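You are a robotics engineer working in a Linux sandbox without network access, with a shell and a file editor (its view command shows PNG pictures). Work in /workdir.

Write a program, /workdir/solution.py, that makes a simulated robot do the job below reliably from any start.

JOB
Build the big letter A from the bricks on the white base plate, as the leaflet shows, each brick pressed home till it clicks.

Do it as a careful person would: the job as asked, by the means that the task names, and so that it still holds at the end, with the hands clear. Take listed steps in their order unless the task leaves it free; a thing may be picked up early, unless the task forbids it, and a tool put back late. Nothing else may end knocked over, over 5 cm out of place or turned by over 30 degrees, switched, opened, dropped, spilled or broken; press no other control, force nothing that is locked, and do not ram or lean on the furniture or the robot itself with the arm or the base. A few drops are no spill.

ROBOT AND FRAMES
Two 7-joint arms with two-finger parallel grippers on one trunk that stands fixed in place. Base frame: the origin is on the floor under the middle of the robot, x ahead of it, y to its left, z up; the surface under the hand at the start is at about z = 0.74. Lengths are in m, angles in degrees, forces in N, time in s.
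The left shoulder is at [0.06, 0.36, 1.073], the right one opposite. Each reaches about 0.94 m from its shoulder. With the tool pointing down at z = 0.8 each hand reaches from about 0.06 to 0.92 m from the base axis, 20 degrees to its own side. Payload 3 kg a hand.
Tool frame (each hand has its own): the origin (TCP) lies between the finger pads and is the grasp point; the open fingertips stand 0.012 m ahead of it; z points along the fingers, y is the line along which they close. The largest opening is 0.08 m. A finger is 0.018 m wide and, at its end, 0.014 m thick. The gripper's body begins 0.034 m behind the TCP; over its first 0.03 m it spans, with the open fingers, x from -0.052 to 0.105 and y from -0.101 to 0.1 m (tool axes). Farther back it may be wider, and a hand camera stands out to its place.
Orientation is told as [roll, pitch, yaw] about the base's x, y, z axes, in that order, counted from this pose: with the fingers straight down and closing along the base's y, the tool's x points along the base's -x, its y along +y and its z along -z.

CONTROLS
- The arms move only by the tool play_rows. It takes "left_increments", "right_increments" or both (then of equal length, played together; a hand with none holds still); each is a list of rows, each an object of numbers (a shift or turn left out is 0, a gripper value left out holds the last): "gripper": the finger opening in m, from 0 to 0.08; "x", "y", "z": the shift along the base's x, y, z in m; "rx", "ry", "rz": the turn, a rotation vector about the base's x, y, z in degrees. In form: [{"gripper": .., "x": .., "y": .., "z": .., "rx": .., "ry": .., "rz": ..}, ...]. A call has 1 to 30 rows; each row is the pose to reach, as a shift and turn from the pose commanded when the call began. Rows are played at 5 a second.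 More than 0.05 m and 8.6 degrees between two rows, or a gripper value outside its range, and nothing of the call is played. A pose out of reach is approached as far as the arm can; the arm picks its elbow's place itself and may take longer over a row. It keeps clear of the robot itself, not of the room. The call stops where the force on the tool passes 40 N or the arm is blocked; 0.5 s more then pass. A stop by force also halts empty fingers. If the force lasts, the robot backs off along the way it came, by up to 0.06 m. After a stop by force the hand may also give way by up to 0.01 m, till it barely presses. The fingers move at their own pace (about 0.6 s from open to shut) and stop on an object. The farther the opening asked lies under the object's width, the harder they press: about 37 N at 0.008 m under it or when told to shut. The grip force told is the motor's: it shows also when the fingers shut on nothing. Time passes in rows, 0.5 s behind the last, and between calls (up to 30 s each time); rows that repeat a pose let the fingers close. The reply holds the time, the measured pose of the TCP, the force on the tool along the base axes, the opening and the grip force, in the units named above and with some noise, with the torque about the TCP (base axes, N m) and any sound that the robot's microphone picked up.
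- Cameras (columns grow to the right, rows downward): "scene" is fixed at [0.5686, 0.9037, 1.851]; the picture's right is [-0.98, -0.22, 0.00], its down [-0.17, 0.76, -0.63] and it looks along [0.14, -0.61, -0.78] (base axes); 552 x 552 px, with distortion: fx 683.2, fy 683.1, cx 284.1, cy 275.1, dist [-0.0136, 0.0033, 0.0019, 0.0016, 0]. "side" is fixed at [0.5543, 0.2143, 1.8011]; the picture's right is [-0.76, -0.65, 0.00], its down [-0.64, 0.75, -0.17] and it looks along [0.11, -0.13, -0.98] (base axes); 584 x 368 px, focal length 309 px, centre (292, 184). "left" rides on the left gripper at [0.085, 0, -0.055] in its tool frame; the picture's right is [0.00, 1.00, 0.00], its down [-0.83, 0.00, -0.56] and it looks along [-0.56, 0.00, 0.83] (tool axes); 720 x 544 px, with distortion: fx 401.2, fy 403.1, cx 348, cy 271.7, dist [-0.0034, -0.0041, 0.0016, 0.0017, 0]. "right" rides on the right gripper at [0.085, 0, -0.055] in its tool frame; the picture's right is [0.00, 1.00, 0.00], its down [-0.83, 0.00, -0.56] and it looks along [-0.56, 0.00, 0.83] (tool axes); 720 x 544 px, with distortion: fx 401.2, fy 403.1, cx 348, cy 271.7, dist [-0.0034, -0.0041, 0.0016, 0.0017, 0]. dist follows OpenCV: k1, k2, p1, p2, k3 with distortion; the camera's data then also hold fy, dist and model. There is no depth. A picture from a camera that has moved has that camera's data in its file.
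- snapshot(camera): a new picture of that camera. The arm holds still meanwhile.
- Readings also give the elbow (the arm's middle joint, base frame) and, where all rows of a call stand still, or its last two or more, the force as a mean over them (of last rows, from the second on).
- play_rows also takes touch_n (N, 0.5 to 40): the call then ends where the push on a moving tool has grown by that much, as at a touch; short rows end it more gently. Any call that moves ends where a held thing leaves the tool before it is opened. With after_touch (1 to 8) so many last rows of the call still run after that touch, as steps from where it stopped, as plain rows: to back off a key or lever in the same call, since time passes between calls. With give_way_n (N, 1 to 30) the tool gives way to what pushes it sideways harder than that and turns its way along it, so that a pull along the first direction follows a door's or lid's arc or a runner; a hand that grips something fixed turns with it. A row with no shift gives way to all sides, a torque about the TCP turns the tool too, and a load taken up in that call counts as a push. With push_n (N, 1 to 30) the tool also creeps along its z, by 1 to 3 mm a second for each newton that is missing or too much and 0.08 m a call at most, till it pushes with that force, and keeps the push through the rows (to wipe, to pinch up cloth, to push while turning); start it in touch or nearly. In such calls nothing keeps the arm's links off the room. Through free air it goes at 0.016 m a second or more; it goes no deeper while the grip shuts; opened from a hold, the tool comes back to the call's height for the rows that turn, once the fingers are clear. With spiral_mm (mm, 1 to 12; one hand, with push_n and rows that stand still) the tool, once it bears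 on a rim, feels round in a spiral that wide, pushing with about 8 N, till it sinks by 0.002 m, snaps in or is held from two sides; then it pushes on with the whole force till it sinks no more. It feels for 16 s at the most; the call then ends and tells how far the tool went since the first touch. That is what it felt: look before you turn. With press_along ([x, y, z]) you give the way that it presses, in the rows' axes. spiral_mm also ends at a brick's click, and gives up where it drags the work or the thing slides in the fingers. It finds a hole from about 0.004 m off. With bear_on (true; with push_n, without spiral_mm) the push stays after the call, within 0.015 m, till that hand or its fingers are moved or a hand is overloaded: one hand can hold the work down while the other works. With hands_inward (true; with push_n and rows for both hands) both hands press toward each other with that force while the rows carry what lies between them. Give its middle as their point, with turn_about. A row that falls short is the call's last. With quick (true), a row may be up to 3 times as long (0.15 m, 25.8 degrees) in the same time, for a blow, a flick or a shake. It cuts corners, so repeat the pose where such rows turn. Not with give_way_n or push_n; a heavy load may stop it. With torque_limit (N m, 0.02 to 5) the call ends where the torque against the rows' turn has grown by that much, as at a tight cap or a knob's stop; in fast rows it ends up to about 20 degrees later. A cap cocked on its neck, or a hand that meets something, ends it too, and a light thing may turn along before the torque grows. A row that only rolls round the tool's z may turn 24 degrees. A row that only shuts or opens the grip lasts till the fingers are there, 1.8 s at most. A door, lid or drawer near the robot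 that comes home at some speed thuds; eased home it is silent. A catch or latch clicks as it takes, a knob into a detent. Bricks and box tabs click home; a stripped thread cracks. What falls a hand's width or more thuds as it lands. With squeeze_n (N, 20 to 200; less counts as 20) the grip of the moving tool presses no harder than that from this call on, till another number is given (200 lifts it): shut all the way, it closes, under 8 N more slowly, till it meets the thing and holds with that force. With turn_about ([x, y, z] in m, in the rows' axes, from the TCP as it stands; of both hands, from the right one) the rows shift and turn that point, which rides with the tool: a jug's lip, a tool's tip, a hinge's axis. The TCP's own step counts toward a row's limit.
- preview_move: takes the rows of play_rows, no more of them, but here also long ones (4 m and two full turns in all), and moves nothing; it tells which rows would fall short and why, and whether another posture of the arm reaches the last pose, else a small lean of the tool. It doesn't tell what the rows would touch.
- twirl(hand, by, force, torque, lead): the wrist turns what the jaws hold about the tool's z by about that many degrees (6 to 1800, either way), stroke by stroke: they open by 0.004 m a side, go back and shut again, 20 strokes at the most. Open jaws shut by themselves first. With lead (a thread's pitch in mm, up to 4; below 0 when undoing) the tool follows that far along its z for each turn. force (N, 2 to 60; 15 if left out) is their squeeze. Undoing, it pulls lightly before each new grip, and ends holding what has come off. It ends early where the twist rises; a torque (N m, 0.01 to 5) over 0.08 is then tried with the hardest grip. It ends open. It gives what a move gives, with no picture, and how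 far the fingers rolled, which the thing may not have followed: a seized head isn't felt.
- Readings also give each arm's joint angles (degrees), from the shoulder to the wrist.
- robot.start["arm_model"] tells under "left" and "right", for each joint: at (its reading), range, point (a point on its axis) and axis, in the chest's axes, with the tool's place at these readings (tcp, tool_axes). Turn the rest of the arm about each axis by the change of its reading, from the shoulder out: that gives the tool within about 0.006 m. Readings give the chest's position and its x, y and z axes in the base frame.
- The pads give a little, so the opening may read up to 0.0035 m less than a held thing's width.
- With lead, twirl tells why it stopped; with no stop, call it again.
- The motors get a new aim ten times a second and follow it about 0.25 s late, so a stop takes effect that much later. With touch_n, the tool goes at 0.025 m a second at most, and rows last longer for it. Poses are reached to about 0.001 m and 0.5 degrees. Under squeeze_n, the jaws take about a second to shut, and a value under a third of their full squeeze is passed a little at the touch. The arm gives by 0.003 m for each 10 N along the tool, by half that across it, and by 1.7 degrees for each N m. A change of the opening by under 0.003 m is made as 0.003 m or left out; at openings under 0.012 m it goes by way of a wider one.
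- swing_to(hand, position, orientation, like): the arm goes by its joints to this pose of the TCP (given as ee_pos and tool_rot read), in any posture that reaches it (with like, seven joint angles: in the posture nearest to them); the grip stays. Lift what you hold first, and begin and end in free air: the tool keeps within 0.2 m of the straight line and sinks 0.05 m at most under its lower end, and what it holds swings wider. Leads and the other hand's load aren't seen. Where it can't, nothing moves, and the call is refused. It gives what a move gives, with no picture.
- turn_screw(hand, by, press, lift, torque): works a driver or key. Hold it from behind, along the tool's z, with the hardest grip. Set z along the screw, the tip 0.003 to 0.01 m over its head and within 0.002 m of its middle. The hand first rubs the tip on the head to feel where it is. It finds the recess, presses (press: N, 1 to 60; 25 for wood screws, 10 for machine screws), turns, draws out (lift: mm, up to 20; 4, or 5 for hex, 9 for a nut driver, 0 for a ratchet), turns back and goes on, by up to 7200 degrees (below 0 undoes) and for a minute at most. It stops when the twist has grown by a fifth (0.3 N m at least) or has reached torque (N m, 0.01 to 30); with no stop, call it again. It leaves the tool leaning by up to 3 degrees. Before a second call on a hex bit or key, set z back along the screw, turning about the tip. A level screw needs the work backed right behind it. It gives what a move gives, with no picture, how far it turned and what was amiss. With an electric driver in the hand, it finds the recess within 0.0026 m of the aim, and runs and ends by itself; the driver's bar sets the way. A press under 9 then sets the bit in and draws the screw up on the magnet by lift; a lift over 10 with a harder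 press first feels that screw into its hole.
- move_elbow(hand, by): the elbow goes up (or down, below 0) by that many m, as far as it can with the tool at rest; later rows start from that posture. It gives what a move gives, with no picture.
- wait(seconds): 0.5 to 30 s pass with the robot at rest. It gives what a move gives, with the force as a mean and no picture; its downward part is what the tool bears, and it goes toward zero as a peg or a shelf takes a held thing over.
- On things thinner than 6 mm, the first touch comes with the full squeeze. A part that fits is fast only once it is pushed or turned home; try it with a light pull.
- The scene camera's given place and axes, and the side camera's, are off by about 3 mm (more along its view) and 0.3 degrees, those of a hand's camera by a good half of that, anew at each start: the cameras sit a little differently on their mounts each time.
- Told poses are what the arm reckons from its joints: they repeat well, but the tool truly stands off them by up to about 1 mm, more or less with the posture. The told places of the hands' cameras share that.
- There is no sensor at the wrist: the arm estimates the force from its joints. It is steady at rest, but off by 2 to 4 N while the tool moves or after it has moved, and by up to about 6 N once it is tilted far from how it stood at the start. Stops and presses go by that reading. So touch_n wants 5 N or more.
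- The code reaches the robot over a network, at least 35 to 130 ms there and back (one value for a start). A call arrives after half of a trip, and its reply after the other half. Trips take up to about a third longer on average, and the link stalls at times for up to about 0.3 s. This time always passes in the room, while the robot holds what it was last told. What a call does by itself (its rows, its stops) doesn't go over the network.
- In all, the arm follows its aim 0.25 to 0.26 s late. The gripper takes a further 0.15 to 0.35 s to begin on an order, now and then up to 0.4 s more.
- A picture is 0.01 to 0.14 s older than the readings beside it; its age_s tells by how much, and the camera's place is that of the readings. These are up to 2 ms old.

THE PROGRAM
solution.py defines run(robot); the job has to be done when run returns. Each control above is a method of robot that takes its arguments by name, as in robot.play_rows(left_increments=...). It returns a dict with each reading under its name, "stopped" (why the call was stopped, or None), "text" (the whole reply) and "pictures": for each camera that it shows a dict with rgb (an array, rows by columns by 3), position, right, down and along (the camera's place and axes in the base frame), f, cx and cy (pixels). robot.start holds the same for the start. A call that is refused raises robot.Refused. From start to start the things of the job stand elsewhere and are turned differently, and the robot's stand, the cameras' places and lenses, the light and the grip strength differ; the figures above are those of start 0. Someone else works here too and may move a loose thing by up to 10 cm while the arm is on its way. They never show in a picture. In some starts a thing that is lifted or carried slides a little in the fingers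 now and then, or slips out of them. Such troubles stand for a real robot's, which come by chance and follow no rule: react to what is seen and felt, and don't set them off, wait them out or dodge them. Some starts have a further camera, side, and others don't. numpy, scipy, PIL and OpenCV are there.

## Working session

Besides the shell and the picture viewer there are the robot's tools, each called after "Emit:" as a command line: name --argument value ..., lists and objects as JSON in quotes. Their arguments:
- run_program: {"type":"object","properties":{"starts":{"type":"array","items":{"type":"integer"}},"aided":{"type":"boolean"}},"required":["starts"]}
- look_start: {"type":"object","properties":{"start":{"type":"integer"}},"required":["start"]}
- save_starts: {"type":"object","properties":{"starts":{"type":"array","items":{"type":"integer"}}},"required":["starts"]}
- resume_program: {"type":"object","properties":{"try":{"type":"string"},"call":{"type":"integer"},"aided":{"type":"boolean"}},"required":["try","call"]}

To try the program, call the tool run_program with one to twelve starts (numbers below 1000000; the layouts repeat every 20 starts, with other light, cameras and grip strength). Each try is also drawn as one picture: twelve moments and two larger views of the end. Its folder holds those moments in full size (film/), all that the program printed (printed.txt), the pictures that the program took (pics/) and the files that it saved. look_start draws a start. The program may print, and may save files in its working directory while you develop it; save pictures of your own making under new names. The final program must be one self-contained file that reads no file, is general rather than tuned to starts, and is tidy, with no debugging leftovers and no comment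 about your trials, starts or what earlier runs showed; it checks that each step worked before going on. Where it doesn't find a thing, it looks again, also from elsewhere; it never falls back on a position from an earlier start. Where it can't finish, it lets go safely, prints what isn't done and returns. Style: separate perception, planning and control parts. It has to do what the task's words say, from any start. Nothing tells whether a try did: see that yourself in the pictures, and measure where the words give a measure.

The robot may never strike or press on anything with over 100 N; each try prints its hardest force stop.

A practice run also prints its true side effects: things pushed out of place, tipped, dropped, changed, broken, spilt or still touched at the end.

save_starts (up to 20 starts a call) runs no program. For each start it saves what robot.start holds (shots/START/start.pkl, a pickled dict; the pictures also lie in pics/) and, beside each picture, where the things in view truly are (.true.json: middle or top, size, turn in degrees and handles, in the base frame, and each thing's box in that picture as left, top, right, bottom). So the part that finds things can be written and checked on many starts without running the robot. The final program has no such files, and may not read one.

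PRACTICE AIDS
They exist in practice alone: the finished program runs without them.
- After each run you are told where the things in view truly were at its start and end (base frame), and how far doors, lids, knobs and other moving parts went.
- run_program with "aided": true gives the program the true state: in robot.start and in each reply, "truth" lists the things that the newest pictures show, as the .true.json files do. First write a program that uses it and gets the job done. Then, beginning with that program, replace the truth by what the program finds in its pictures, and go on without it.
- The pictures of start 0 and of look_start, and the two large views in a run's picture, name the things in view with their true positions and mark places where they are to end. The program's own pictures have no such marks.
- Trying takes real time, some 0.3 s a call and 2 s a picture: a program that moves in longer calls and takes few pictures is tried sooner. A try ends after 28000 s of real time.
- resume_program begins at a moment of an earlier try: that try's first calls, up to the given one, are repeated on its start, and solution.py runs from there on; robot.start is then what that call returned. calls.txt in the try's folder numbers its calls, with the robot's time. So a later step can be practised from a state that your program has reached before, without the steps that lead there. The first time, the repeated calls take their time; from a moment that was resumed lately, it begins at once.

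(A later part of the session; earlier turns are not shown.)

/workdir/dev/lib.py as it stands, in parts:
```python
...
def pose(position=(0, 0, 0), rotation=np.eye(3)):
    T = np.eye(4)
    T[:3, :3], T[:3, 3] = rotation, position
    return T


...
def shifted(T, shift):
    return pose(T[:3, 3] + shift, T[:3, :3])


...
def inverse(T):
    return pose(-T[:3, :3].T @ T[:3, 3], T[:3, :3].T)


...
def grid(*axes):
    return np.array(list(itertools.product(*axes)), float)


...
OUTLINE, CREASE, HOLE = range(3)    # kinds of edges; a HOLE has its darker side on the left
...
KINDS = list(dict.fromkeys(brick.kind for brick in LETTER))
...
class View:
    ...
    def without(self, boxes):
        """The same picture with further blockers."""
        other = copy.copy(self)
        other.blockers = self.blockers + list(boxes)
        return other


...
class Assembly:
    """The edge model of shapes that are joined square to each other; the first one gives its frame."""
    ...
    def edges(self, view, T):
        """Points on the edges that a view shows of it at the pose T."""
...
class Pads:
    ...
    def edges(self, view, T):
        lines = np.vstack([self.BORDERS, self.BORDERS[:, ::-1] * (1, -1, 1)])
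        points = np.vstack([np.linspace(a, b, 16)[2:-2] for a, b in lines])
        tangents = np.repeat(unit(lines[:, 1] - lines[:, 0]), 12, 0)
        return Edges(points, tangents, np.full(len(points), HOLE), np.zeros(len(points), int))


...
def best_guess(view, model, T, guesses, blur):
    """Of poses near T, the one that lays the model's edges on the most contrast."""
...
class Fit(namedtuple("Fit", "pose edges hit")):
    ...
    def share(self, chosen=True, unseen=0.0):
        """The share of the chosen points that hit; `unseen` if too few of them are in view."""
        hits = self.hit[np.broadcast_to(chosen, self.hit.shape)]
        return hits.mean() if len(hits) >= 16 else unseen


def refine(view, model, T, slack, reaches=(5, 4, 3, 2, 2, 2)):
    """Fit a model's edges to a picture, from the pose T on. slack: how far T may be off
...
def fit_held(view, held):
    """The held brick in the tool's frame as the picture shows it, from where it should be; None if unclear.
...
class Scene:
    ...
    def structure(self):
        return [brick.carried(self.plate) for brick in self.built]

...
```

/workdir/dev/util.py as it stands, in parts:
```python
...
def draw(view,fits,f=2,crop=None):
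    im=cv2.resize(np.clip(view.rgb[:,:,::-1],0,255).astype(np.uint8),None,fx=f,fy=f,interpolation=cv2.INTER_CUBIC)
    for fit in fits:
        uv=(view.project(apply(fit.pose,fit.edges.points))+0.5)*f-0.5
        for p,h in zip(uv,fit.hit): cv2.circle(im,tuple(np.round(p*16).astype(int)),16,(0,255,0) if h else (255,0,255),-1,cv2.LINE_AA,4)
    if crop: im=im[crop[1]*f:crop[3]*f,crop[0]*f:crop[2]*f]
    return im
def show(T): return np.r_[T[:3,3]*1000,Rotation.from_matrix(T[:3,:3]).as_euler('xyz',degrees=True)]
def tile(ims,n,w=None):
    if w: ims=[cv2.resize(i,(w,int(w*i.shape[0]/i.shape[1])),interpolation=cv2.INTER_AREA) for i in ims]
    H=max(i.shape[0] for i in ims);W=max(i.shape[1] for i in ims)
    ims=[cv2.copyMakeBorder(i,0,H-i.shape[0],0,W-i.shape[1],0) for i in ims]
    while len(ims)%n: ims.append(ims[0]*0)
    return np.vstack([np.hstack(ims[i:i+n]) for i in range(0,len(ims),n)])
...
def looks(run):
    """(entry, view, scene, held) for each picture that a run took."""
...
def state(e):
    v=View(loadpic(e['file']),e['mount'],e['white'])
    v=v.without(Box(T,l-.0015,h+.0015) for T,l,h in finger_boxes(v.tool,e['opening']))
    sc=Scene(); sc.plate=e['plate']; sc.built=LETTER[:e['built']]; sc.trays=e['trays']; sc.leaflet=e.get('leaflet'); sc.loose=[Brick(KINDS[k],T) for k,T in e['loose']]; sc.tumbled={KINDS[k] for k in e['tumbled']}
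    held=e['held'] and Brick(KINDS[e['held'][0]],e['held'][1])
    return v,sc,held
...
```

```bash
cd /workdir && cat dev/src/00_head.py dev/src/10_geo.py dev/src/20_view.py; cat dev/util.py dev/t14.py dev/t25.py
```

```text
"""Build the big letter A of the leaflet from bricks on the white base plate.

Parts: geometry and models, perception, planning, control, and the job that joins them.
Lengths are in metres, angles in degrees; a pose is a 4 x 4 matrix in the base frame.
"""
import bisect
import contextlib
import copy
import functools
import heapq
import itertools
from collections import namedtuple

import cv2
import numpy as np
from scipy.spatial import ConvexHull
from scipy.spatial.transform import Rotation


# ============================================================ geometry and models

PITCH, BRICK_H, PLATE_H = 0.016, 0.0192, 0.0064
STUD_H, STUD_R, HOLE_R = 0.0042, 0.0047, 0.0028
WALL, TUBE_R = 0.0028, 0.0048
SEAM = 0.0002          # by which a body's side stands back from the stud grid
SLOPE_TOE = 0.0068     # height of a sloped brick's low end
SLOPE_CREST = -0.0004  # where along its length it begins to fall
TABLE_Z = 0.74
X, Y, Z = np.eye(3)


def pose(position=(0, 0, 0), rotation=np.eye(3)):
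    T = np.eye(4)
    T[:3, :3], T[:3, 3] = rotation, position
    return T


def turn(axis, angle):
    return Rotation.from_rotvec(np.asarray(axis, float) * angle, degrees=True).as_matrix()


def flat_pose(x, y, z, yaw):
    return pose((x, y, z), turn(Z, yaw))


def shifted(T, shift):
    return pose(T[:3, 3] + shift, T[:3, :3])


def nudged(T, change, pivot):
    """T shifted and turned (degrees) about a point of its own, in the base's axes."""
    R = turn(change[3:], 1.0)
    point = apply(T, pivot)
    return pose(point + change[:3] + R @ (T[:3, 3] - point), R @ T[:3, :3])


def blend(A, B, share):
    """The pose that lies that share of the way from A to B."""
    return nudged(A, share * change_between(A, B), np.zeros(3))


def change_between(A, B):
    return np.r_[B[:3, 3] - A[:3, 3], rotvec(B[:3, :3] @ A[:3, :3].T)]


def inverse(T):
    return pose(-T[:3, :3].T @ T[:3, 3], T[:3, :3].T)


def apply(T, points):
    return np.asarray(points, float) @ T[:3, :3].T + T[:3, 3]


def rotvec(R):
    return Rotation.from_matrix(R).as_rotvec(degrees=True)


def distance(A, B):
    return np.linalg.norm(A[:3, 3] - B[:3, 3])


def angle_between(A, B):
    return np.degrees(np.arccos(np.clip((np.trace(A[:3, :3].T @ B[:3, :3]) - 1) / 2, -1, 1)))


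def heading(v):
    return np.degrees(np.arctan2(v[1], v[0]))


def wrap(angle):
    return (angle + 180) % 360 - 180


def unit(v):
    return v / np.linalg.norm(v, axis=-1, keepdims=True)


def tilt_of(T):
    return np.degrees(np.arccos(np.clip(T[2, 2], -1, 1)))


def swing(a, b):
    """The shortest turn that takes the direction a to the direction b."""
    return Rotation.align_vectors([b], [a])[0].as_matrix()


def grid(*axes):
    return np.array(list(itertools.product(*axes)), float)


def raster(low, high, cell, z):
    """Points at height z as rows (along y) and columns (along x)."""
    xs, ys = np.meshgrid(np.arange(low[0], high[0], cell), np.arange(low[1], high[1], cell))
    return np.stack([xs, ys, np.full_like(xs, z)], -1)


Box = namedtuple("Box", "pose low high")


def corners_of(box):
    return apply(box.pose, grid(*zip(box.low, box.high)))


def points_in(box, spacing):
    """A lattice that fills a box out to its corners."""
    return apply(box.pose, grid(*(np.linspace(a, b, 2 + int((b - a) / spacing)) for a, b in zip(box.low, box.high))))


OUTLINE, CREASE, HOLE = range(3)    # kinds of edges; a HOLE has its darker side on the left


class Shape:
    """A brick or the plate: a prism with studs. Its origin is the middle of its underside,
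    x runs along its length; a sloped brick has its studs at -x and falls towards +x."""

    def __init__(self, name, columns, rows, height, sloped=False):
        a, b = columns * PITCH / 2 - SEAM, rows * PITCH / 2 - SEAM
        self.name, self.sloped = name, sloped
        self.low, self.high = np.array([-a, -b, 0.0]), np.array([a, b, height])
        self.centre = (self.low + self.high) / 2
        top = [(a, SLOPE_TOE), (SLOPE_CREST, height)] if sloped else [(a, height)]
        profile = np.array([(-a, 0.0), (a, 0.0), *top, (-a, height)])
        xs, ys = ((np.arange(n) - (n - 1) / 2) * PITCH for n in (columns, rows))
        self.studs = grid(xs[:1] if sloped else xs, ys, [height + STUD_H])
        self.tubes = grid(xs[1:] - PITCH / 2, [0], [0])
        self.blocks = [(self.low, np.array([x, b, z])) for x, z in np.linspace(top[0], top[-1], 5 if sloped else 1)]
        self.inside = np.vstack([grid(*map(np.arange, low + 0.002, high, [0.004] * 3)) for low, high in self.blocks])
        self.edges = []     # two ends, and the normals of the two faces that meet there
        sides = unit(np.roll(profile, -1, 0) - profile)
        normals = np.c_[sides[:, 1], 0 * sides[:, 0], -sides[:, 0]]
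        for i, (x, z) in enumerate(profile):
            x2, z2 = profile[(i + 1) % len(profile)]
            self.edges.append(np.array([(x, -b, z), (x, b, z), normals[i - 1], normals[i]]))
            self.edges += [np.array([(x, s * b, z), (x2, s * b, z2), normals[i], s * Y]) for s in (-1, 1)]
        ring = np.array([turn(Z, angle) @ X for angle in range(0, 360, 45)])
        points = np.vstack([[(x, y, z) for x, z in profile for y in (-b, b)],
                            (self.studs[:, None] + STUD_R * ring).reshape(-1, 3)])
        self.hull = points[ConvexHull(points).vertices]
        self.bases = [-Z, Y, -Y, -X, normals[2]] if sloped else [-Z, Z, Y, X]   # the faces it can lie on
        self.turns = [np.eye(4)] if sloped else [np.eye(4), flat_pose(0, 0, 0, 180)]   # these leave it the same

    def box(self, T):
        return Box(T, self.low, self.high + STUD_H * Z)

    def resting(self, rotation, point):
        """The pose with that rotation, its middle above the point and its lowest corner level with it."""
        middle, lowest = rotation @ self.centre, (self.hull @ rotation[2]).min()
        return pose(point - np.array([middle[0], middle[1], lowest]), rotation)


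PLATE = Shape("base plate", 14, 6, PLATE_H)
SHORT, MIDDLE, LONG = (Shape(f"2x{n}", n, 2, BRICK_H) for n in (3, 6, 10))
SLOPE = Shape("sloped 2x2", 2, 2, BRICK_H, sloped=True)

TRAY = np.array([0.139, 0.134, 0.015])     # half its length, half its width, and the height of its rim
TRAY_WALL, TRAY_FLOOR = 0.007, 0.005
LEAFLET = np.array([0.1485, 0.21, 0.0])    # half its height and half its width
LEAFLET_STAND = pose(rotation=turn(Y, -60)) @ pose(LEAFLET[0] * X)     # its middle, from that of its lower edge


def rim_boxes(tray):
    a, b, _ = TRAY
    return [Box(tray @ half, np.array(low), TRAY) for half in SHORT.turns
            for low in ((a - TRAY_WALL, -b, 0), (-a, b - TRAY_WALL, 0))]


Kind = namedtuple("Kind", "colour shape")


class Brick:
    """A brick of some kind with its pose."""

    def __init__(self, kind, T):
        self.kind, self.shape, self.pose = kind, kind.shape, T
        self.name = f"{kind.colour} {kind.shape.name} brick"
        self.box, self.middle, self.hull = self.shape.box(T), apply(T, self.shape.centre), apply(T, self.shape.hull)
        self.foot, self.top = self.hull[:, 2].min(), self.hull[:, 2].max()

    def carried(self, T):
        return Brick(self.kind, T @ self.pose)


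# The leaflet's layers from the plate up: colour, shape, and the bricks' middles in studs from the plate's middle.
LAYERS = [("blue", SHORT, (-4.5, 4.5)), ("orange", SHORT, (-4.5, 4.5)), ("red", SHORT, (-3.5, 3.5)),
          ("green", SHORT, (-3.5, 3.5)), ("yellow", LONG, (0,)), ("blue", SHORT, (-2.5, 2.5)),
          ("orange", SHORT, (-2.5, 2.5)), ("pink", MIDDLE, (0,)), ("pink", SLOPE, (-1, 1))]
LETTER = [Brick(Kind(colour, shape), flat_pose(x * PITCH, 0, PLATE_H + level * BRICK_H, 180 * (x < 0)))
          for level, (colour, shape, xs) in enumerate(LAYERS) for x in xs]
KINDS = list(dict.fromkeys(brick.kind for brick in LETTER))


def supports(slot):
    """The studs that enter a brick of the letter, in its own frame: one array for each thing it stands on."""
    groups = [apply(inverse(slot.pose), studs)
              for studs in [PLATE.studs] + [apply(brick.pose, brick.shape.studs) for brick in LETTER]]
    groups = [studs[np.all((studs > slot.shape.low) & (studs < slot.shape.high), 1)] for studs in groups]
    return [studs for studs in groups if len(studs)]


DOWN = np.diag([-1.0, 1.0, -1.0])      # the tool's axes with the fingers straight down
CAMERA_MOUNT = pose((0.085, 0, -0.055), turn(Z, 90) @ turn(X, -34.2))
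FINGERTIP, WIDE_OPEN = 0.0124, 0.08


def finger_boxes(tool, opening):
    """The two fingertips and the two shanks."""
    h = opening / 2
    return [Box(tool @ side, np.array(low), np.array(high))
            for low, high in (((-0.009, h, -0.012), (0.009, h + 0.0145, FINGERTIP)),
                              ((-0.011, h + 0.004, -0.036), (0.011, h + 0.027, -0.012)))
            for side in SHORT.turns]


def under_fingertips(tool, opening):
    """Boxes for what the outer parts of the fingertips would rest on."""
    return [Box(tool @ side, np.array((-0.009, opening / 2 + 0.011, FINGERTIP)),
                np.array((0.009, opening / 2 + 0.02, FINGERTIP + 0.02))) for side in SHORT.turns]


def hand_boxes(tool, opening):
    """The fingers, the gripper's body, the box on its back, the camera and the wrist."""
    return finger_boxes(tool, opening) + [Box(tool, np.array(low), np.array(high)) for low, high in (
        ((-0.028, -0.101, -0.11), (0.028, 0.101, -0.034)), ((-0.052, -0.035, -0.10), (0, 0.035, -0.0455)),
        ((0, -0.03, -0.10), (0.105, 0.03, -0.056)), ((-0.05, -0.05, -0.26), (0.05, 0.05, -0.11)))]


# ============================================================ perception: pictures and edge models

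# Each brick colour's range of hues, and the least saturation at its two ends, once white is white.
COLOURS = {"pink": ((-55, -12), (0.15, 0.15)), "red": ((-12, 8), (0.18, 0.25)), "orange": ((8, 27), (0.22, 0.48)),
           "yellow": ((30, 48), (0.55, 0.52)), "green": ((105, 170), (0.12, 0.12)), "blue": ((205, 250), (0.2, 0.2))}
GAMMA = 2.0     # blur mixes amounts of light, so edges are located in the pixel values raised to this power


class View:
    """One picture of a hand's camera. mount: the camera's true pose in the tool's frame."""

    def __init__(self, picture, mount=CAMERA_MOUNT, white=np.ones(3)):
        u, _, vt = np.linalg.svd(np.array([picture[k] for k in ("right", "down", "along")], float).T)
        self.tool = pose(picture["position"], u @ vt) @ inverse(CAMERA_MOUNT)
        self.pose = self.tool @ mount
        self.eye = self.pose[:3, 3]
        self.f = np.array([picture["f"], picture.get("fy", picture["f"])], float)
        self.c = np.array([picture["cx"], picture["cy"]], float)
        self.dist = np.array(picture.get("dist", np.zeros(5)), float)
        self.rgb = cv2.GaussianBlur(np.asarray(picture["rgb"], np.float32), (0, 0), 0.7)
        self.light = cv2.GaussianBlur(np.asarray(picture["rgb"], np.float32) ** GAMMA, (0, 0), 0.7)
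        self.size = np.array(self.rgb.shape[1::-1])
        hsv = cv2.cvtColor(cv2.GaussianBlur(self.rgb, (0, 0), 0.8) / white.astype(np.float32), cv2.COLOR_RGB2HSV)
        self.hue, self.saturation = (hsv[..., 0] + 70) % 360 - 70, hsv[..., 1]
        self.masks = {colour: (self.hue >= hues[0]) & (self.hue < hues[1])
                      & (self.saturation > np.interp(self.hue, hues, least))
                      for colour, (hues, least) in COLOURS.items()}
        self.coloured = np.any(list(self.masks.values()), 0)
        self.blockers = []      # boxes that hide what lies behind them

    def project(self, points):
        p = (np.asarray(points, float) - self.eye) @ self.pose[:3, :3]
        x, y = np.moveaxis(np.clip(p[..., :2] / np.maximum(p[..., 2:], 1e-4), -2, 2), -1, 0)
        k1, k2, p1, p2, k3 = self.dist
        r2 = x * x + y * y
        radial = 1 + r2 * (k1 + r2 * (k2 + r2 * k3))
        return np.stack([x * radial + 2 * p1 * x * y + p2 * (r2 + 2 * x * x),
                         y * radial + p1 * (r2 + 2 * y * y) + 2 * p2 * x * y], -1) * self.f + self.c

    def through(self, points, z):
        """Where the lines of sight to these points pass the height z."""
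        rays = unit(points - self.eye)
        return self.eye + rays * (z - self.eye[2]) / np.minimum(rays[..., 2:], -0.2)

    def on_level(self, pixels, z):
        """The points at height z that pixels show, to within the lens's slight distortion."""
        xy = (pixels - self.c) / self.f
        return self.through(apply(self.pose, np.concatenate([xy, np.ones_like(xy[..., :1])], -1)), z)

    def pixel_size(self, point):
        return np.linalg.norm(point - self.eye) / self.f[0]

    def shows(self, points, margin=3):
        """Which points are in the picture and not behind a blocker."""
        pixels = self.project(points)
        seen = np.all((pixels >= margin) & (pixels <= self.size - 1 - margin), -1)
        for T, low, high in self.blockers:
            back = inverse(T)
            seen[seen] = ~behind_boxes(apply(back, points[seen]), apply(back, self.eye), [low], [high])
        return seen

    def silhouette(self, bodies, margin=0):
        """The mask of the pixels that convex bodies cover, each given by its corners."""
        mask = np.zeros(self.hue.shape, np.uint8)
        for corners in bodies:
            cv2.fillConvexPoly(mask, cv2.convexHull(np.round(self.project(corners)).astype(np.int32)), 1)
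        return cv2.dilate(mask, np.ones((2 * margin + 1,) * 2, np.uint8)) > 0

    def hidden(self):
        return self.silhouette([corners_of(box) for box in self.blockers])

    def without(self, boxes):
        """The same picture with further blockers."""
        other = copy.copy(self)
        other.blockers = self.blockers + list(boxes)
        return other


def sample(image, pixels):
    """The image's values at a two-dimensional array of pixels; 0 outside it."""
    return cv2.remap(image, pixels.astype(np.float32), None, cv2.INTER_LINEAR)


def behind_boxes(points, eye, lows, highs):
    """Which points have one of the axis-parallel boxes between them and the eye."""
    way = eye - points
    way = np.where(np.abs(way) < 1e-9, 1e-9, way)[..., None, :]
    a, b = (np.asarray(lows) - points[..., None, :]) / way, (np.asarray(highs) - points[..., None, :]) / way
    enter, leave = np.minimum(a, b).max(-1), np.maximum(a, b).min(-1)
    return np.any((leave > np.maximum(enter, 0)) & (enter < 1), -1)


Edges = namedtuple("Edges", "points tangents kinds parts")


def line_points(a, b, step, kind):
    n = max(2, int(np.linalg.norm(b - a) / step))
    return a + (np.arange(n)[:, None] + 0.5) / n * (b - a), np.tile(unit(b - a), (n, 1)), kind


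def hole_points(centres, radius, step, way):
    n = int(np.clip(2 * np.pi * radius / step, 8, 16))
    c, s = np.cos(np.arange(n) * 2 * np.pi / n), np.sin(np.arange(n) * 2 * np.pi / n)
    return ((centres[:, None] + radius * np.c_[c, s, 0 * c]).reshape(-1, 3),
            np.tile(way * np.c_[-s, c, 0 * c], (len(centres), 1)), HOLE)


class Assembly:
    """The edge model of shapes that are joined square to each other; the first one gives its frame."""

    def __init__(self, shape, bricks=()):
        self.parts = [(shape, np.eye(4))] + [(brick.shape, brick.pose) for brick in bricks]
        self.pivot = shape.centre

    def edges(self, view, T):
        """Points on the edges that a view shows of it at the pose T."""
        eye = apply(inverse(T), view.eye)
        found, solids = [], []
        for index, (shape, place) in enumerate(self.parts):
            local_eye = apply(inverse(place), eye)
            step = 4 * view.pixel_size(apply(T @ place, shape.centre))
            pieces = [hole_points(shape.studs[unit(local_eye - shape.studs)[:, 2] > 0.25], HOLE_R, step, 1),
                      hole_points(shape.tubes[unit(local_eye - shape.tubes)[:, 2] < -0.25], TUBE_R, step, -1)]
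            for a, b, *normals in shape.edges:
                facing = [n @ unit(local_eye - a) > 0.03 for n in normals]
                if any(facing):
                    pieces.append(line_points(a, b, step, CREASE if all(facing) else OUTLINE))
            found += [(apply(place, p), t @ place[:3, :3].T, np.full(len(p), kind), np.full(len(p), index))
                      for p, t, kind in pieces]
            solids += [apply(place, block) for block in shape.blocks]
        points, tangents, kinds, owners = (np.concatenate(column) for column in zip(*found))
        keep = view.shows(apply(T, points))
        keep[keep] = ~behind_boxes(points[keep], eye, np.min(solids, 1) + 3e-4, np.max(solids, 1) - 3e-4)
        studs = np.vstack([apply(place, shape.studs) for shape, place in self.parts])
        body = keep & (kinds != HOLE)
        keep[body] = ~behind_boxes(points[body], eye, studs - (STUD_R, STUD_R, STUD_H), studs + (STUD_R, STUD_R, 0))
        return Edges(points[keep], tangents[keep], kinds[keep], owners[keep])


class Pads:
    """The edge model of the wide open fingers' black pads, in the tool's frame."""
    pivot = CAMERA_MOUNT[:3, 3]
    BORDERS = np.array([[(7.75, 50.1, 10.4), (7.75, 43.0, 10.4)], [(7.75, 50.1, -6.1), (7.75, 50.1, 10.4)],
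                        [(-7.8, 47.9, -6.1), (7.75, 47.9, -6.1)], [(-7.8, 43.0, -6.1), (-7.8, 47.9, -6.1)]]) / 1000

    def edges(self, view, T):
        lines = np.vstack([self.BORDERS, self.BORDERS[:, ::-1] * (1, -1, 1)])
        points = np.vstack([np.linspace(a, b, 16)[2:-2] for a, b in lines])
        tangents = np.repeat(unit(lines[:, 1] - lines[:, 0]), 12, 0)
        return Edges(points, tangents, np.full(len(points), HOLE), np.zeros(len(points), int))


class Border:
    """The edge model of a rectangle (half its sides, and its height) without its corners: a tray's rim, the leaflet."""
    pivot = np.zeros(3)

    def __init__(self, size):
        corners = size * [(1, 1, 1), (-1, 1, 1), (-1, -1, 1), (1, -1, 1)]
        self.points = np.vstack([np.linspace(a, b, 40)[3:-3] for a, b in zip(corners, np.roll(corners, -1, 0))])
        self.tangents = np.repeat(unit(np.roll(corners, -1, 0) - corners), 34, 0)

    def edges(self, view, T):
        keep = view.shows(apply(T, self.points))
        return Edges(self.points[keep], self.tangents[keep], np.full(keep.sum(), OUTLINE), np.flatnonzero(keep) // 34)


def trace(view, T, edges):
    """The model points' pixels, and the edges' directions and normals there."""
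    pixels = view.project(apply(T, edges.points))
    along = unit(view.project(apply(T, edges.points + 1e-4 * edges.tangents)) - pixels + 1e-12)
    return pixels, along, np.c_[-along[:, 1], along[:, 0]]


def contrast(step, is_hole):
    return np.where(is_hole, step.sum(-1) / 3 ** 0.5, np.linalg.norm(step, axis=-1))


def best_guess(view, model, T, guesses, blur):
    """Of poses near T, the one that lays the model's edges on the most contrast."""
    edges = model.edges(view, T)
    if len(edges.points) < 12:
        return T
    edges = Edges(*(column[::1 + len(column) // 500] for column in edges))
    normals = trace(view, T, edges)[2]
    image = cv2.GaussianBlur(np.log(view.rgb + 15), (0, 0), blur / 2)
    pixels = view.project(np.array([apply(guess, edges.points) for guess in guesses]))
    steps = sample(image, pixels + blur * normals) - sample(image, pixels - blur * normals)
    return guesses[np.argmax(np.tanh(contrast(steps, edges.kinds == HOLE) / 0.35).mean(1))]


def find_edges(view, T, edges, reach):
    """For each model point: its pixel, its normal there, how far along that the picture's edge lies,
    and how sure that edge is."""
    pixels, along, normals = trace(view, T, edges)
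    steps = np.arange(-reach - 1, reach + 1.01, 0.5)
    lines = pixels[:, None] + steps[:, None] * normals[:, None]
    light = sum(sample(view.light, np.clip(lines + k * along[:, None], 0, view.size - 1)) for k in (-1, 0, 1)) / 3
    level = np.maximum(np.mean(light ** (1 / GAMMA), (1, 2)), 10)
    strength = contrast(light[:, 2:] - light[:, :-2], (edges.kinds == HOLE)[:, None])
    strength /= GAMMA * level[:, None] ** (GAMMA - 1)
    left, here, right = strength[:, :-2], strength[:, 1:-1], strength[:, 2:]
    steps = steps[2:-2]
    peaks = np.where((here >= left) & (here > right), np.sqrt(np.maximum(here, 0)), 0)
    best = np.argmax(peaks * np.exp(-0.5 * (steps / (0.8 * reach)) ** 2), 1)
    rows = np.arange(len(best))
    left, here, right = left[rows, best], here[rows, best], right[rows, best]
    offsets = steps[best] + 0.25 * np.clip((right - left) / np.maximum(2 * here - left - right, 1e-6), -1, 1)
    brightness = np.clip(level / 100, 0.15, 1)
    return pixels, normals, offsets, np.clip((peaks[rows, best] ** 2 / brightness ** 0.5 - 2.0) / 8.0, 0, 1)


class Fit(namedtuple("Fit", "pose edges hit")):
    """A model's pose, its points in view, and which of them lie on an edge of the picture."""

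    def share(self, chosen=True, unseen=0.0):
        """The share of the chosen points that hit; `unseen` if too few of them are in view."""
        hits = self.hit[np.broadcast_to(chosen, self.hit.shape)]
        return hits.mean() if len(hits) >= 16 else unseen


def refine(view, model, T, slack, reaches=(5, 4, 3, 2, 2, 2)):
    """Fit a model's edges to a picture, from the pose T on. slack: how far T may be off
    (three shifts, three turns about the base's axes). reaches: how many pixels each round searches."""
    scale = np.r_[[1e-3] * 3, [1.0] * 3]
    prior = 1 / np.r_[np.asarray(slack) / scale, 0.02 if isinstance(model, Pads) else 0.5] ** 2
    start, change = T, np.zeros(7)      # the last number is by how many pixels the holes look wider
    for i, reach in enumerate(reaches):
        if i % 3 == 0:
            edges = model.edges(view, T)
        if len(edges.points) < 12:
            return Fit(T, edges, np.zeros(len(edges.points), bool))
        pixels, normals, offsets, sure = find_edges(view, T, edges, reach)
        moves = [view.project(apply(nudged(T, d / 100, model.pivot), edges.points)) - pixels for d in np.diag(scale)]
        J = np.c_[100 * np.sum(moves * normals, -1).T, edges.kinds == HOLE]
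        offsets = offsets - J[:, 6] * change[6]
        step = np.zeros(7)
        for width in (0.5 * reach, 0.35 * reach, 0.25 * reach):
            weights = sure / (1 + ((offsets - J @ step) / width) ** 2) ** 2
            step = np.linalg.solve(J.T * weights @ J + np.diag(prior), J.T @ (weights * offsets) - prior * change)
        change += step
        T = nudged(start, change[:6] * scale, model.pivot)
    return Fit(T, edges, (np.abs(offsets - J @ step) < 0.9) & (sure > 0.2))

import sys,json,pickle,glob,os
sys.path.insert(0,'/workdir/dev')
from lib import *
np.set_printoptions(precision=2,suppress=True,linewidth=200)
def loadpic(path):
    p=json.load(open(path.replace('.png','.json'))); p['rgb']=cv2.imread(path)[:,:,::-1].copy(); return p
def shape_of(name):
    return PLATE if 'plate' in name else SLOPE if 'sloped' in name else SHORT if 'three' in name else MIDDLE if 'six' in name else LONG
def truth_pose(t):
    return flat_pose(t['centre'][0],t['centre'][1],t['foot_top_z'][0],t['yaw'])
def draw(view,fits,f=2,crop=None):
    im=cv2.resize(np.clip(view.rgb[:,:,::-1],0,255).astype(np.uint8),None,fx=f,fy=f,interpolation=cv2.INTER_CUBIC)
    for fit in fits:
        uv=(view.project(apply(fit.pose,fit.edges.points))+0.5)*f-0.5
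        for p,h in zip(uv,fit.hit): cv2.circle(im,tuple(np.round(p*16).astype(int)),16,(0,255,0) if h else (255,0,255),-1,cv2.LINE_AA,4)
    if crop: im=im[crop[1]*f:crop[3]*f,crop[0]*f:crop[2]*f]
    return im
def show(T): return np.r_[T[:3,3]*1000,Rotation.from_matrix(T[:3,:3]).as_euler('xyz',degrees=True)]
def tile(ims,n,w=None):
    if w: ims=[cv2.resize(i,(w,int(w*i.shape[0]/i.shape[1])),interpolation=cv2.INTER_AREA) for i in ims]
    H=max(i.shape[0] for i in ims);W=max(i.shape[1] for i in ims)
    ims=[cv2.copyMakeBorder(i,0,H-i.shape[0],0,W-i.shape[1],0) for i in ims]
    while len(ims)%n: ims.append(ims[0]*0)
    return np.vstack([np.hstack(ims[i:i+n]) for i in range(0,len(ims),n)])
def kind_of(name): return Kind(name.split()[0],shape_of(name))
def mkview(pic,w=0.08,cal=None):
    if cal is None:
        v=View(pic); o=mount_of(v); cal=(o if o is not None else CAMERA_MOUNT,white_of(v))
    v=View(pic,*cal); v.blockers=[Box(T,l-.002,h+.002) for T,l,h in finger_boxes(v.tool,w)]
    return v
def drawb(view,bricks,f=1):
    im=cv2.resize(np.clip(view.rgb[:,:,::-1],0,255).astype(np.uint8),None,fx=f,fy=f,interpolation=cv2.INTER_CUBIC)
    for b in bricks:
        e=Assembly(b.shape).edges(view,b.pose)
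        for p in (view.project(apply(b.pose,e.points))+0.5)*f-0.5: cv2.circle(im,tuple(np.round(p*16).astype(int)),12,(0,255,0),-1,cv2.LINE_AA,4)
    return im
def looks(run):
    """(entry, view, scene, held) for each picture that a run took."""
    L=pickle.load(open(f'/workdir/runs/{run}/looks.pkl','rb'))
    P=sorted((f for f in glob.glob(f'/workdir/runs/{run}/pics/*.png') if not os.path.basename(f).startswith('000_')),key=lambda f:int(os.path.basename(f).split('_')[0]))
    assert len(L)==len(P),(len(L),len(P))
    for i,(e,f) in enumerate(zip(L,P)):
        e['file']=f; e['i']=i
        later=[x for x in L[i:] if x['side']==e['side']]
        e['mount']=next((x['mount'] for x in later if x['mount'] is not None),CAMERA_MOUNT)
        e['white']=next((x['white'] for x in later if x['white'] is not None),np.ones(3))
    return L
def state(e):
    v=View(loadpic(e['file']),e['mount'],e['white'])
    v=v.without(Box(T,l-.0015,h+.0015) for T,l,h in finger_boxes(v.tool,e['opening']))
    sc=Scene(); sc.plate=e['plate']; sc.built=LETTER[:e['built']]; sc.trays=e['trays']; sc.leaflet=e.get('leaflet'); sc.loose=[Brick(KINDS[k],T) for k,T in e['loose']]; sc.tumbled={KINDS[k] for k in e['tumbled']}
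    held=e['held'] and Brick(KINDS[e['held'][0]],e['held'][1])
    return v,sc,held
def heldfit(v,held):
    h=fit_held(v,held) or held
    return h,refine(v,Assembly(h.shape),v.tool@h.pose,[.003]*3+[2]*3,(2,2))
from util import *
L=looks(sys.argv[1]); ims=[]
for e in L:
    if e['call'] in map(int,sys.argv[2:]):
        v,sc,held=state(e); fits=[]
        if held:
            h,f=heldfit(v,held); fits.append(f); print(e['call'],e['by'],'held',show(h.pose),round(f.share(),2)); v=v.without([h.carried(v.tool).box])
        f=fit_build(v,sc.built,sc.plate)
        print(e['call'],'prior',show(sc.plate),'mount',show(inverse(CAMERA_MOUNT)@e['mount']))
        if f: fits.append(f); print('   plate',show(f.pose),round(f.share(),2))
        else: fits.append(refine(v,Assembly(PLATE,sc.built),sc.plate,[1e-5]*6,(2,)))
        ims.append(draw(v,fits,2))
cv2.imwrite('a.png',tile(ims,min(2,len(ims)),1440 if len(ims)==1 else 960))
"""t25.py RUN:call,call ... -> a.png with the loose bricks known AFTER each picture drawn in"""
from util import *
ims=[]
for arg in sys.argv[1:]:
    run,calls=arg.split(':'); L=looks(run)
    for c in map(int,calls.split(',')):
        i=next(i for i,e in enumerate(L) if e['call']>=c); e=L[i]
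        v,sc,held=state(e); after=state(L[min(i+1,len(L)-1)])[1]
        im=drawb(v,[b for b in after.loose if v.shows(b.hull).mean()>0.1]); cv2.putText(im,f"{run[4:]} {e['call']} {e['by']}",(5,25),0,0.8,(0,255,255),2); ims.append(im)
cv2.imwrite('a.png',tile(ims,3,660))
```

```bash
cd /workdir/dev && export OMP_NUM_THREADS=1 OPENBLAS_NUM_THREADS=1 && python t25.py 028_start69:564,571,585,592,617,649
```

```text
(no output)
```

View /workdir/dev/a.png

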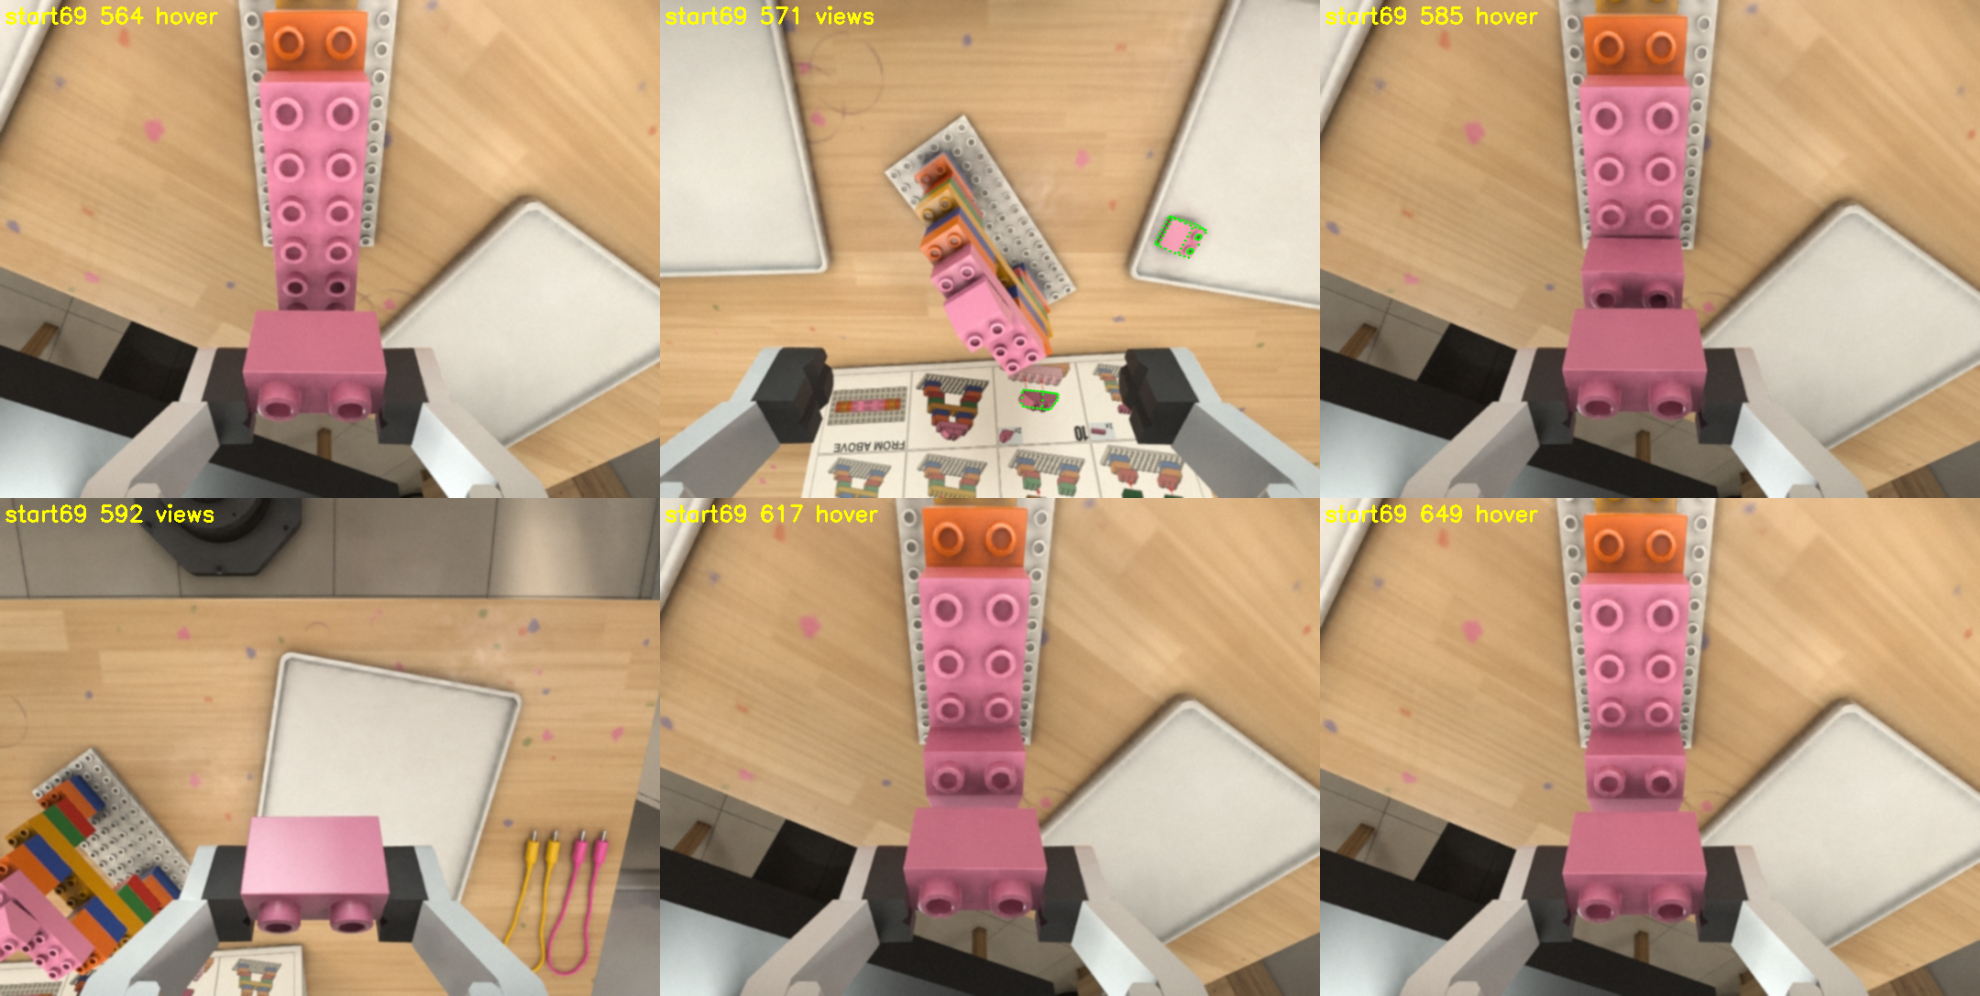

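```bash
cd /workdir/dev && export OMP_NUM_THREADS=1 OPENBLAS_NUM_THREADS=1 && grep -n "\[6[2-5]" ../runs/028_start66/notes.txt | cut -c1-220; python t14.py 028_start66 631 && cp a.png b.png && python t14.py 028_start69 649 && python -c "
import cv2,numpy as np
cv2.imwrite('a.png',cv2.resize(np.hstack([cv2.imread('b.png'),cv2.imread('a.png')]),None,fx=0.65,fy=0.65,interpolation=cv2.INTER_AREA))"; grep -h "    short" ../runs/02[3-8]*/notes.txt | cut -c1-150 | head -30
```

```text
36:[64]     follow 0.99 769 [ 0.2  0.5 -1.1]
264:[625] pink sloped 2x2 brick: left BUILD cost 0.8 open 0.056 hold [-2.  0. 18.] from [0.642 0.275 0.762] tilt 3 to [0.652 0.037 0.918] tilt 0
265:[628] SPOILT [68.  9.  0.] 0
266:[631] SETBACK the pink sloped 2x2 brick can't be made out in the fingers
267:[633]     STOP ['play', 'move', 'travel'] stopped in row 12 (left hand): the force on the tool passed its limit at 40 N (the readings are from
268:[633] SETBACK the left arm was held up: stopped in row 12 (left hand): the force on the tool passed its limit at 40 N (the readings are from after the stop); the commanded pose is now the measured one
269:[641]     view left [0.5  0.27 1.08] for ['survey', 'back_off', 'persist'] missing ['pinksloped 2x2']
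270:[641]     find_build 0.87 1144 [-67.7  -8.6  -0.3]
271:[644]     view right [ 0.5  -0.27  1.08] for ['survey', 'back_off', 'persist'] missing ['pinksloped 2x2']
272:[644]     find_build 0.95 723 [ 0.1 -0.8  1.3]
631 hover held [  -1.93   -0.01   17.7   179.97    0.15 -179.96] 0.53
631 prior [706.17  50.3  739.93   0.03  -0.06 -17.16] mount [-0.14  0.59 -0.4   0.01 -0.02 -0.07]
649 hover held [  -2.16    0.01   17.81 -179.99    0.15  179.85] 0.34
649 prior [666.78  28.68 739.18   0.45   0.11  34.04] mount [ 1.1   1.95  3.    0.01 -0.02 -0.05]
   plate [666.73  29.48 739.13   0.55   0.08  33.81] 0.81
[180]     short 1.9 0.4 
[402]     short 1.5 0.3 
[415]     short 1.6 0.5 
[417]     short 1.6 0.4 
[73]     short 1.6 0.2 
[203]     short 1.8 0.1 
[238]     short 1.6 0.2 
[239]     short 19.0 0.1 ght_grasp_force: 0.0
[246]     short 25.5 0.3 ht_grasp_force: 0.1
[10]     short 2.0 0.1 
[336]     short 1.6 0.2 
[101]     short 1.7 0.4 
[306]     short 1.5 0.1 
[380]     short 1.8 0.1 
[100]     short 1.5 0.3 
[343]     short 1.7 0.1 
[445]     short 2.0 0.1 
[32]     short 1.7 0.2 
[124]     short 1.6 0.2 
[19]     short 1.5 0.3 
[357]     short 1.5 0.1 
[383]     short 1.7 0.1 
[58]     short 1.7 0.2 
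[68]     short 1.5 0.2 
[70]     short 1.8 0.2 
[116]     short 1.9 0.3 
[321]     short 2.0 0.1 
[347]     short 1.7 0.2 
[361]     short 2.0 0.2 
[562]     short 1.9 0.2 
```

View /workdir/dev/a.png

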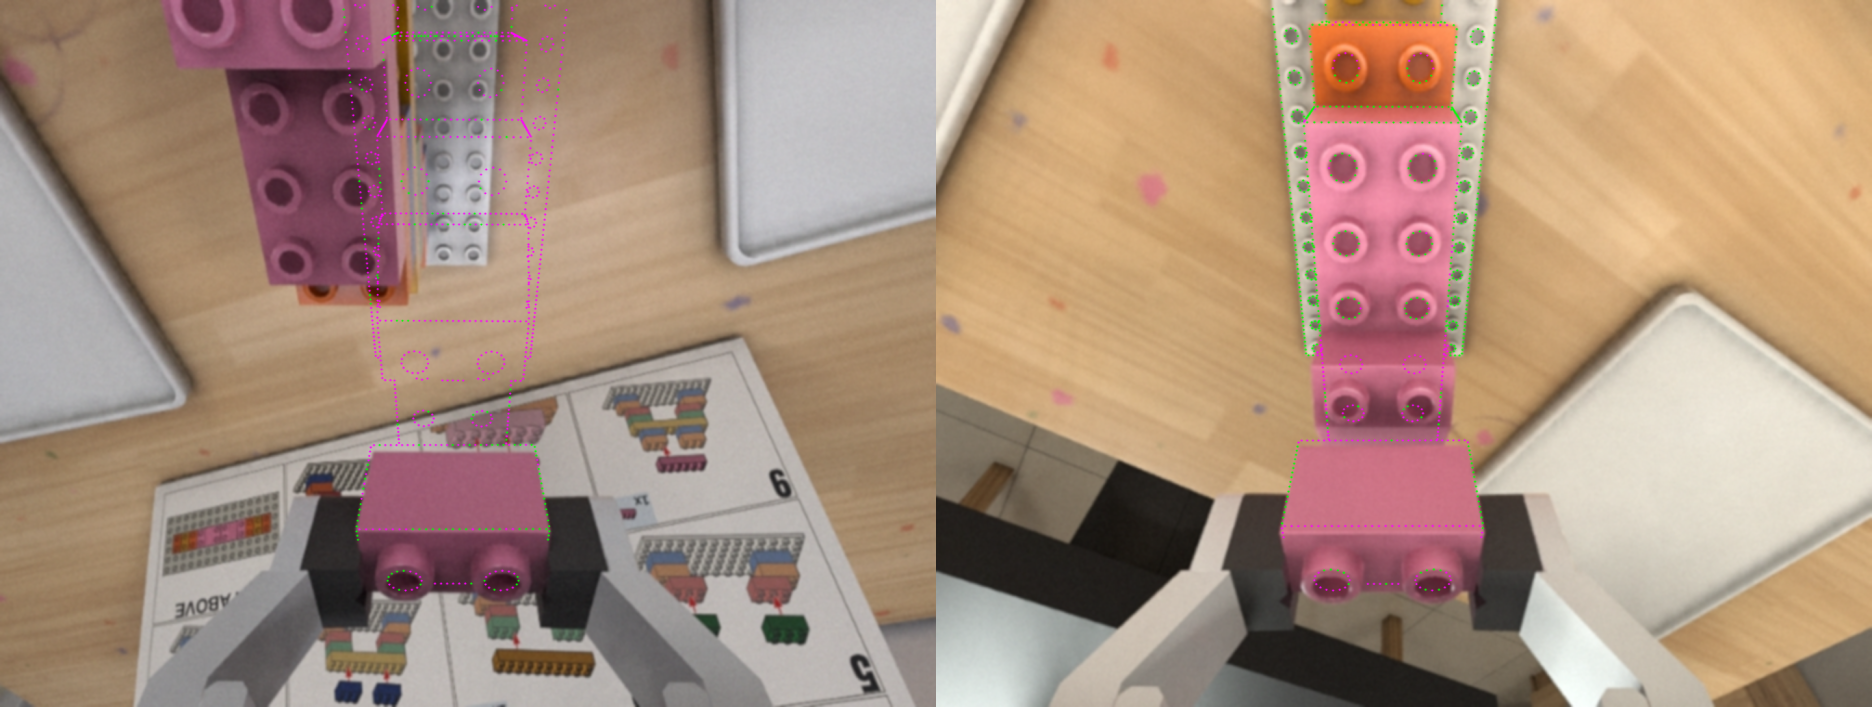

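```bash
cd /workdir/dev && export OMP_NUM_THREADS=1 OPENBLAS_NUM_THREADS=1 && cat > t30.py <<'EOF'
from util import *
from multiprocessing import Pool
def job(run):
    out=[]
    try: L=looks(run)
    except Exception as x: return []
    for e in L:
        if e['held'] and e['by'] in('hover','set_on') and KINDS[e['held'][0]].shape.sloped:
            v,sc,held=state(e); v=v.without(b.box for b in sc.structure())
            model,expected=Assembly(held.shape),v.tool@held.pose
            x,y,z=v.tool[:3,:3].T
            s=np.arange(-.003,.0031,.001)
            T=best_guess(v,model,expected,[shifted(expected,a*x+b*z) for a,b in grid(s,s)],4)
            r=[]
            for give in(.1,2):
                f=refine(v,model,T,[.003]*3+[give]*3,(6,4,3,2,2,2)); H=f.edges.kinds==HOLE
                r+=[f.share(),f.share(~H),f.share(H,1.0),H.sum(),np.linalg.norm((f.pose-expected)[:3,3])*1000]
            out.append((run,e['call'],e['by'],'back' if held.pose[0,0]<0 else 'front',np.array(r)))
    return out
runs=sorted(os.path.basename(r) for r in glob.glob('/workdir/runs/02[4-8]*'))
with Pool(2) as p: R=sum(p.map(job,runs),[])
for side in('back','front'):
    A=np.array([r[4] for r in R if r[3]==side]); print(side,len(A)); print(np.percentile(A,[0,5,25,50],axis=0))
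for r in R:
    if max(r[4][0],r[4][5])<0.7 or r[4][2]<0.6: print(*r)
EOF
python t30.py
```

```text
back 81
[[ 0.67  0.    0.31 30.    0.01  0.69  0.    0.13 30.    0.04]
 [ 0.71  0.    0.5  30.    0.05  0.77  0.    0.44 30.    0.14]
 [ 0.83  0.82  0.72 32.    0.16  0.86  0.9   0.62 32.    0.27]
 [ 0.88  0.93  0.81 32.    0.35  0.9   0.94  0.78 32.    0.42]]
front 35
[[ 0.65  0.64  0.56 32.    0.02  0.66  0.6   0.25 32.    0.09]
 [ 0.7   0.65  0.59 32.    0.05  0.71  0.66  0.59 32.    0.09]
 [ 0.75  0.75  0.69 32.    0.08  0.77  0.77  0.75 32.    0.22]
 [ 0.8   0.8   0.78 32.    0.29  0.82  0.9   0.81 32.    0.28]]
024_start44 396 hover back [ 0.83  0.99  0.31 32.    1.13  0.82  0.96  0.38 32.    0.74]
024_start44 425 set_on back [ 0.71  0.88  0.47 32.    0.58  0.79  0.94  0.56 32.    0.35]
025_start53 457 hover back [ 0.86  1.    0.41 32.    0.86  0.86  0.99  0.44 32.    0.61]
025_start60 415 set_on back [ 0.86  0.99  0.56 32.    0.18  0.86  0.97  0.62 32.    0.19]
025_start63 414 set_on back [ 0.89  1.    0.53 32.    0.03  0.91  1.    0.59 32.    0.04]
025_start68 403 set_on back [ 0.72  0.82  0.5  30.    0.14  0.69  0.94  0.13 30.    0.96]
025_start68 423 set_on front [ 0.9   0.98  0.56 32.    0.06  0.89  0.92  0.78 32.    0.45]
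025_start68 428 set_on front [ 0.79  0.87  0.59 32.    1.04  0.69  0.67  0.75 32.    0.28]
027_start61 628 set_on back [ 0.85  0.99  0.56 32.    0.3   0.89  1.    0.66 32.    0.3 ]
027_start62 663 set_on back [ 0.86  0.99  0.59 32.    0.19  0.86  0.99  0.59 32.    0.27]
027_start62 716 set_on back [ 0.8   0.98  0.53 32.    0.33  0.74  0.98  0.38 32.    0.43]
028_start69 585 hover back [ 0.86  0.95  0.56 32.    1.28  0.87  0.96  0.56 32.    1.15]
028_start69 617 hover back [ 0.9   0.99  0.59 32.    0.82  0.88  0.95  0.62 32.    0.71]
028_start69 649 hover back [ 0.86  0.99  0.44 32.    1.18  0.87  1.    0.44 32.    1.08]
028_start71 665 hover front [ 0.71  0.73  0.59 32.    0.79  0.8   0.8   0.81 32.    1.01]
```

```bash
cd /workdir/dev && export OMP_NUM_THREADS=1 OPENBLAS_NUM_THREADS=1 && cat > t31.py <<'EOF'
from util import *
e=[x for x in looks('028_start66') if x['call']==631][0]
v,sc,held=state(e); v=v.without(b.box for b in sc.structure())
model,expected=Assembly(held.shape),v.tool@held.pose
x,y,z=v.tool[:3,:3].T
s=np.arange(-.003,.0031,.001)
T=best_guess(v,model,expected,[shifted(expected,a*x+b*z) for a,b in grid(s,s)],4)
ims=[]
for give in(.1,2):
    f=refine(v,model,T,[.003]*3+[give]*3,(6,4,3,2,2,2)); H=f.edges.kinds==HOLE
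    print(f.share(),f.share(~H),f.share(H,1.0),H.sum(),show(inverse(v.tool)@f.pose)); ims.append(draw(v,[f],4,(240,320,460,500)))
print(fit_held(v,held))
cv2.imwrite('a.png',tile(ims,2))
EOF
python t31.py
```

```text
0.6911764705882353 0.6442307692307693 0.84375 32 [  -2.66   -0.18   17.49  179.99    0.15 -179.95]
0.8088235294117647 0.9134615384615384 0.46875 32 [  -3.68    0.14   16.72 -179.29    3.06  179.61]
None
```

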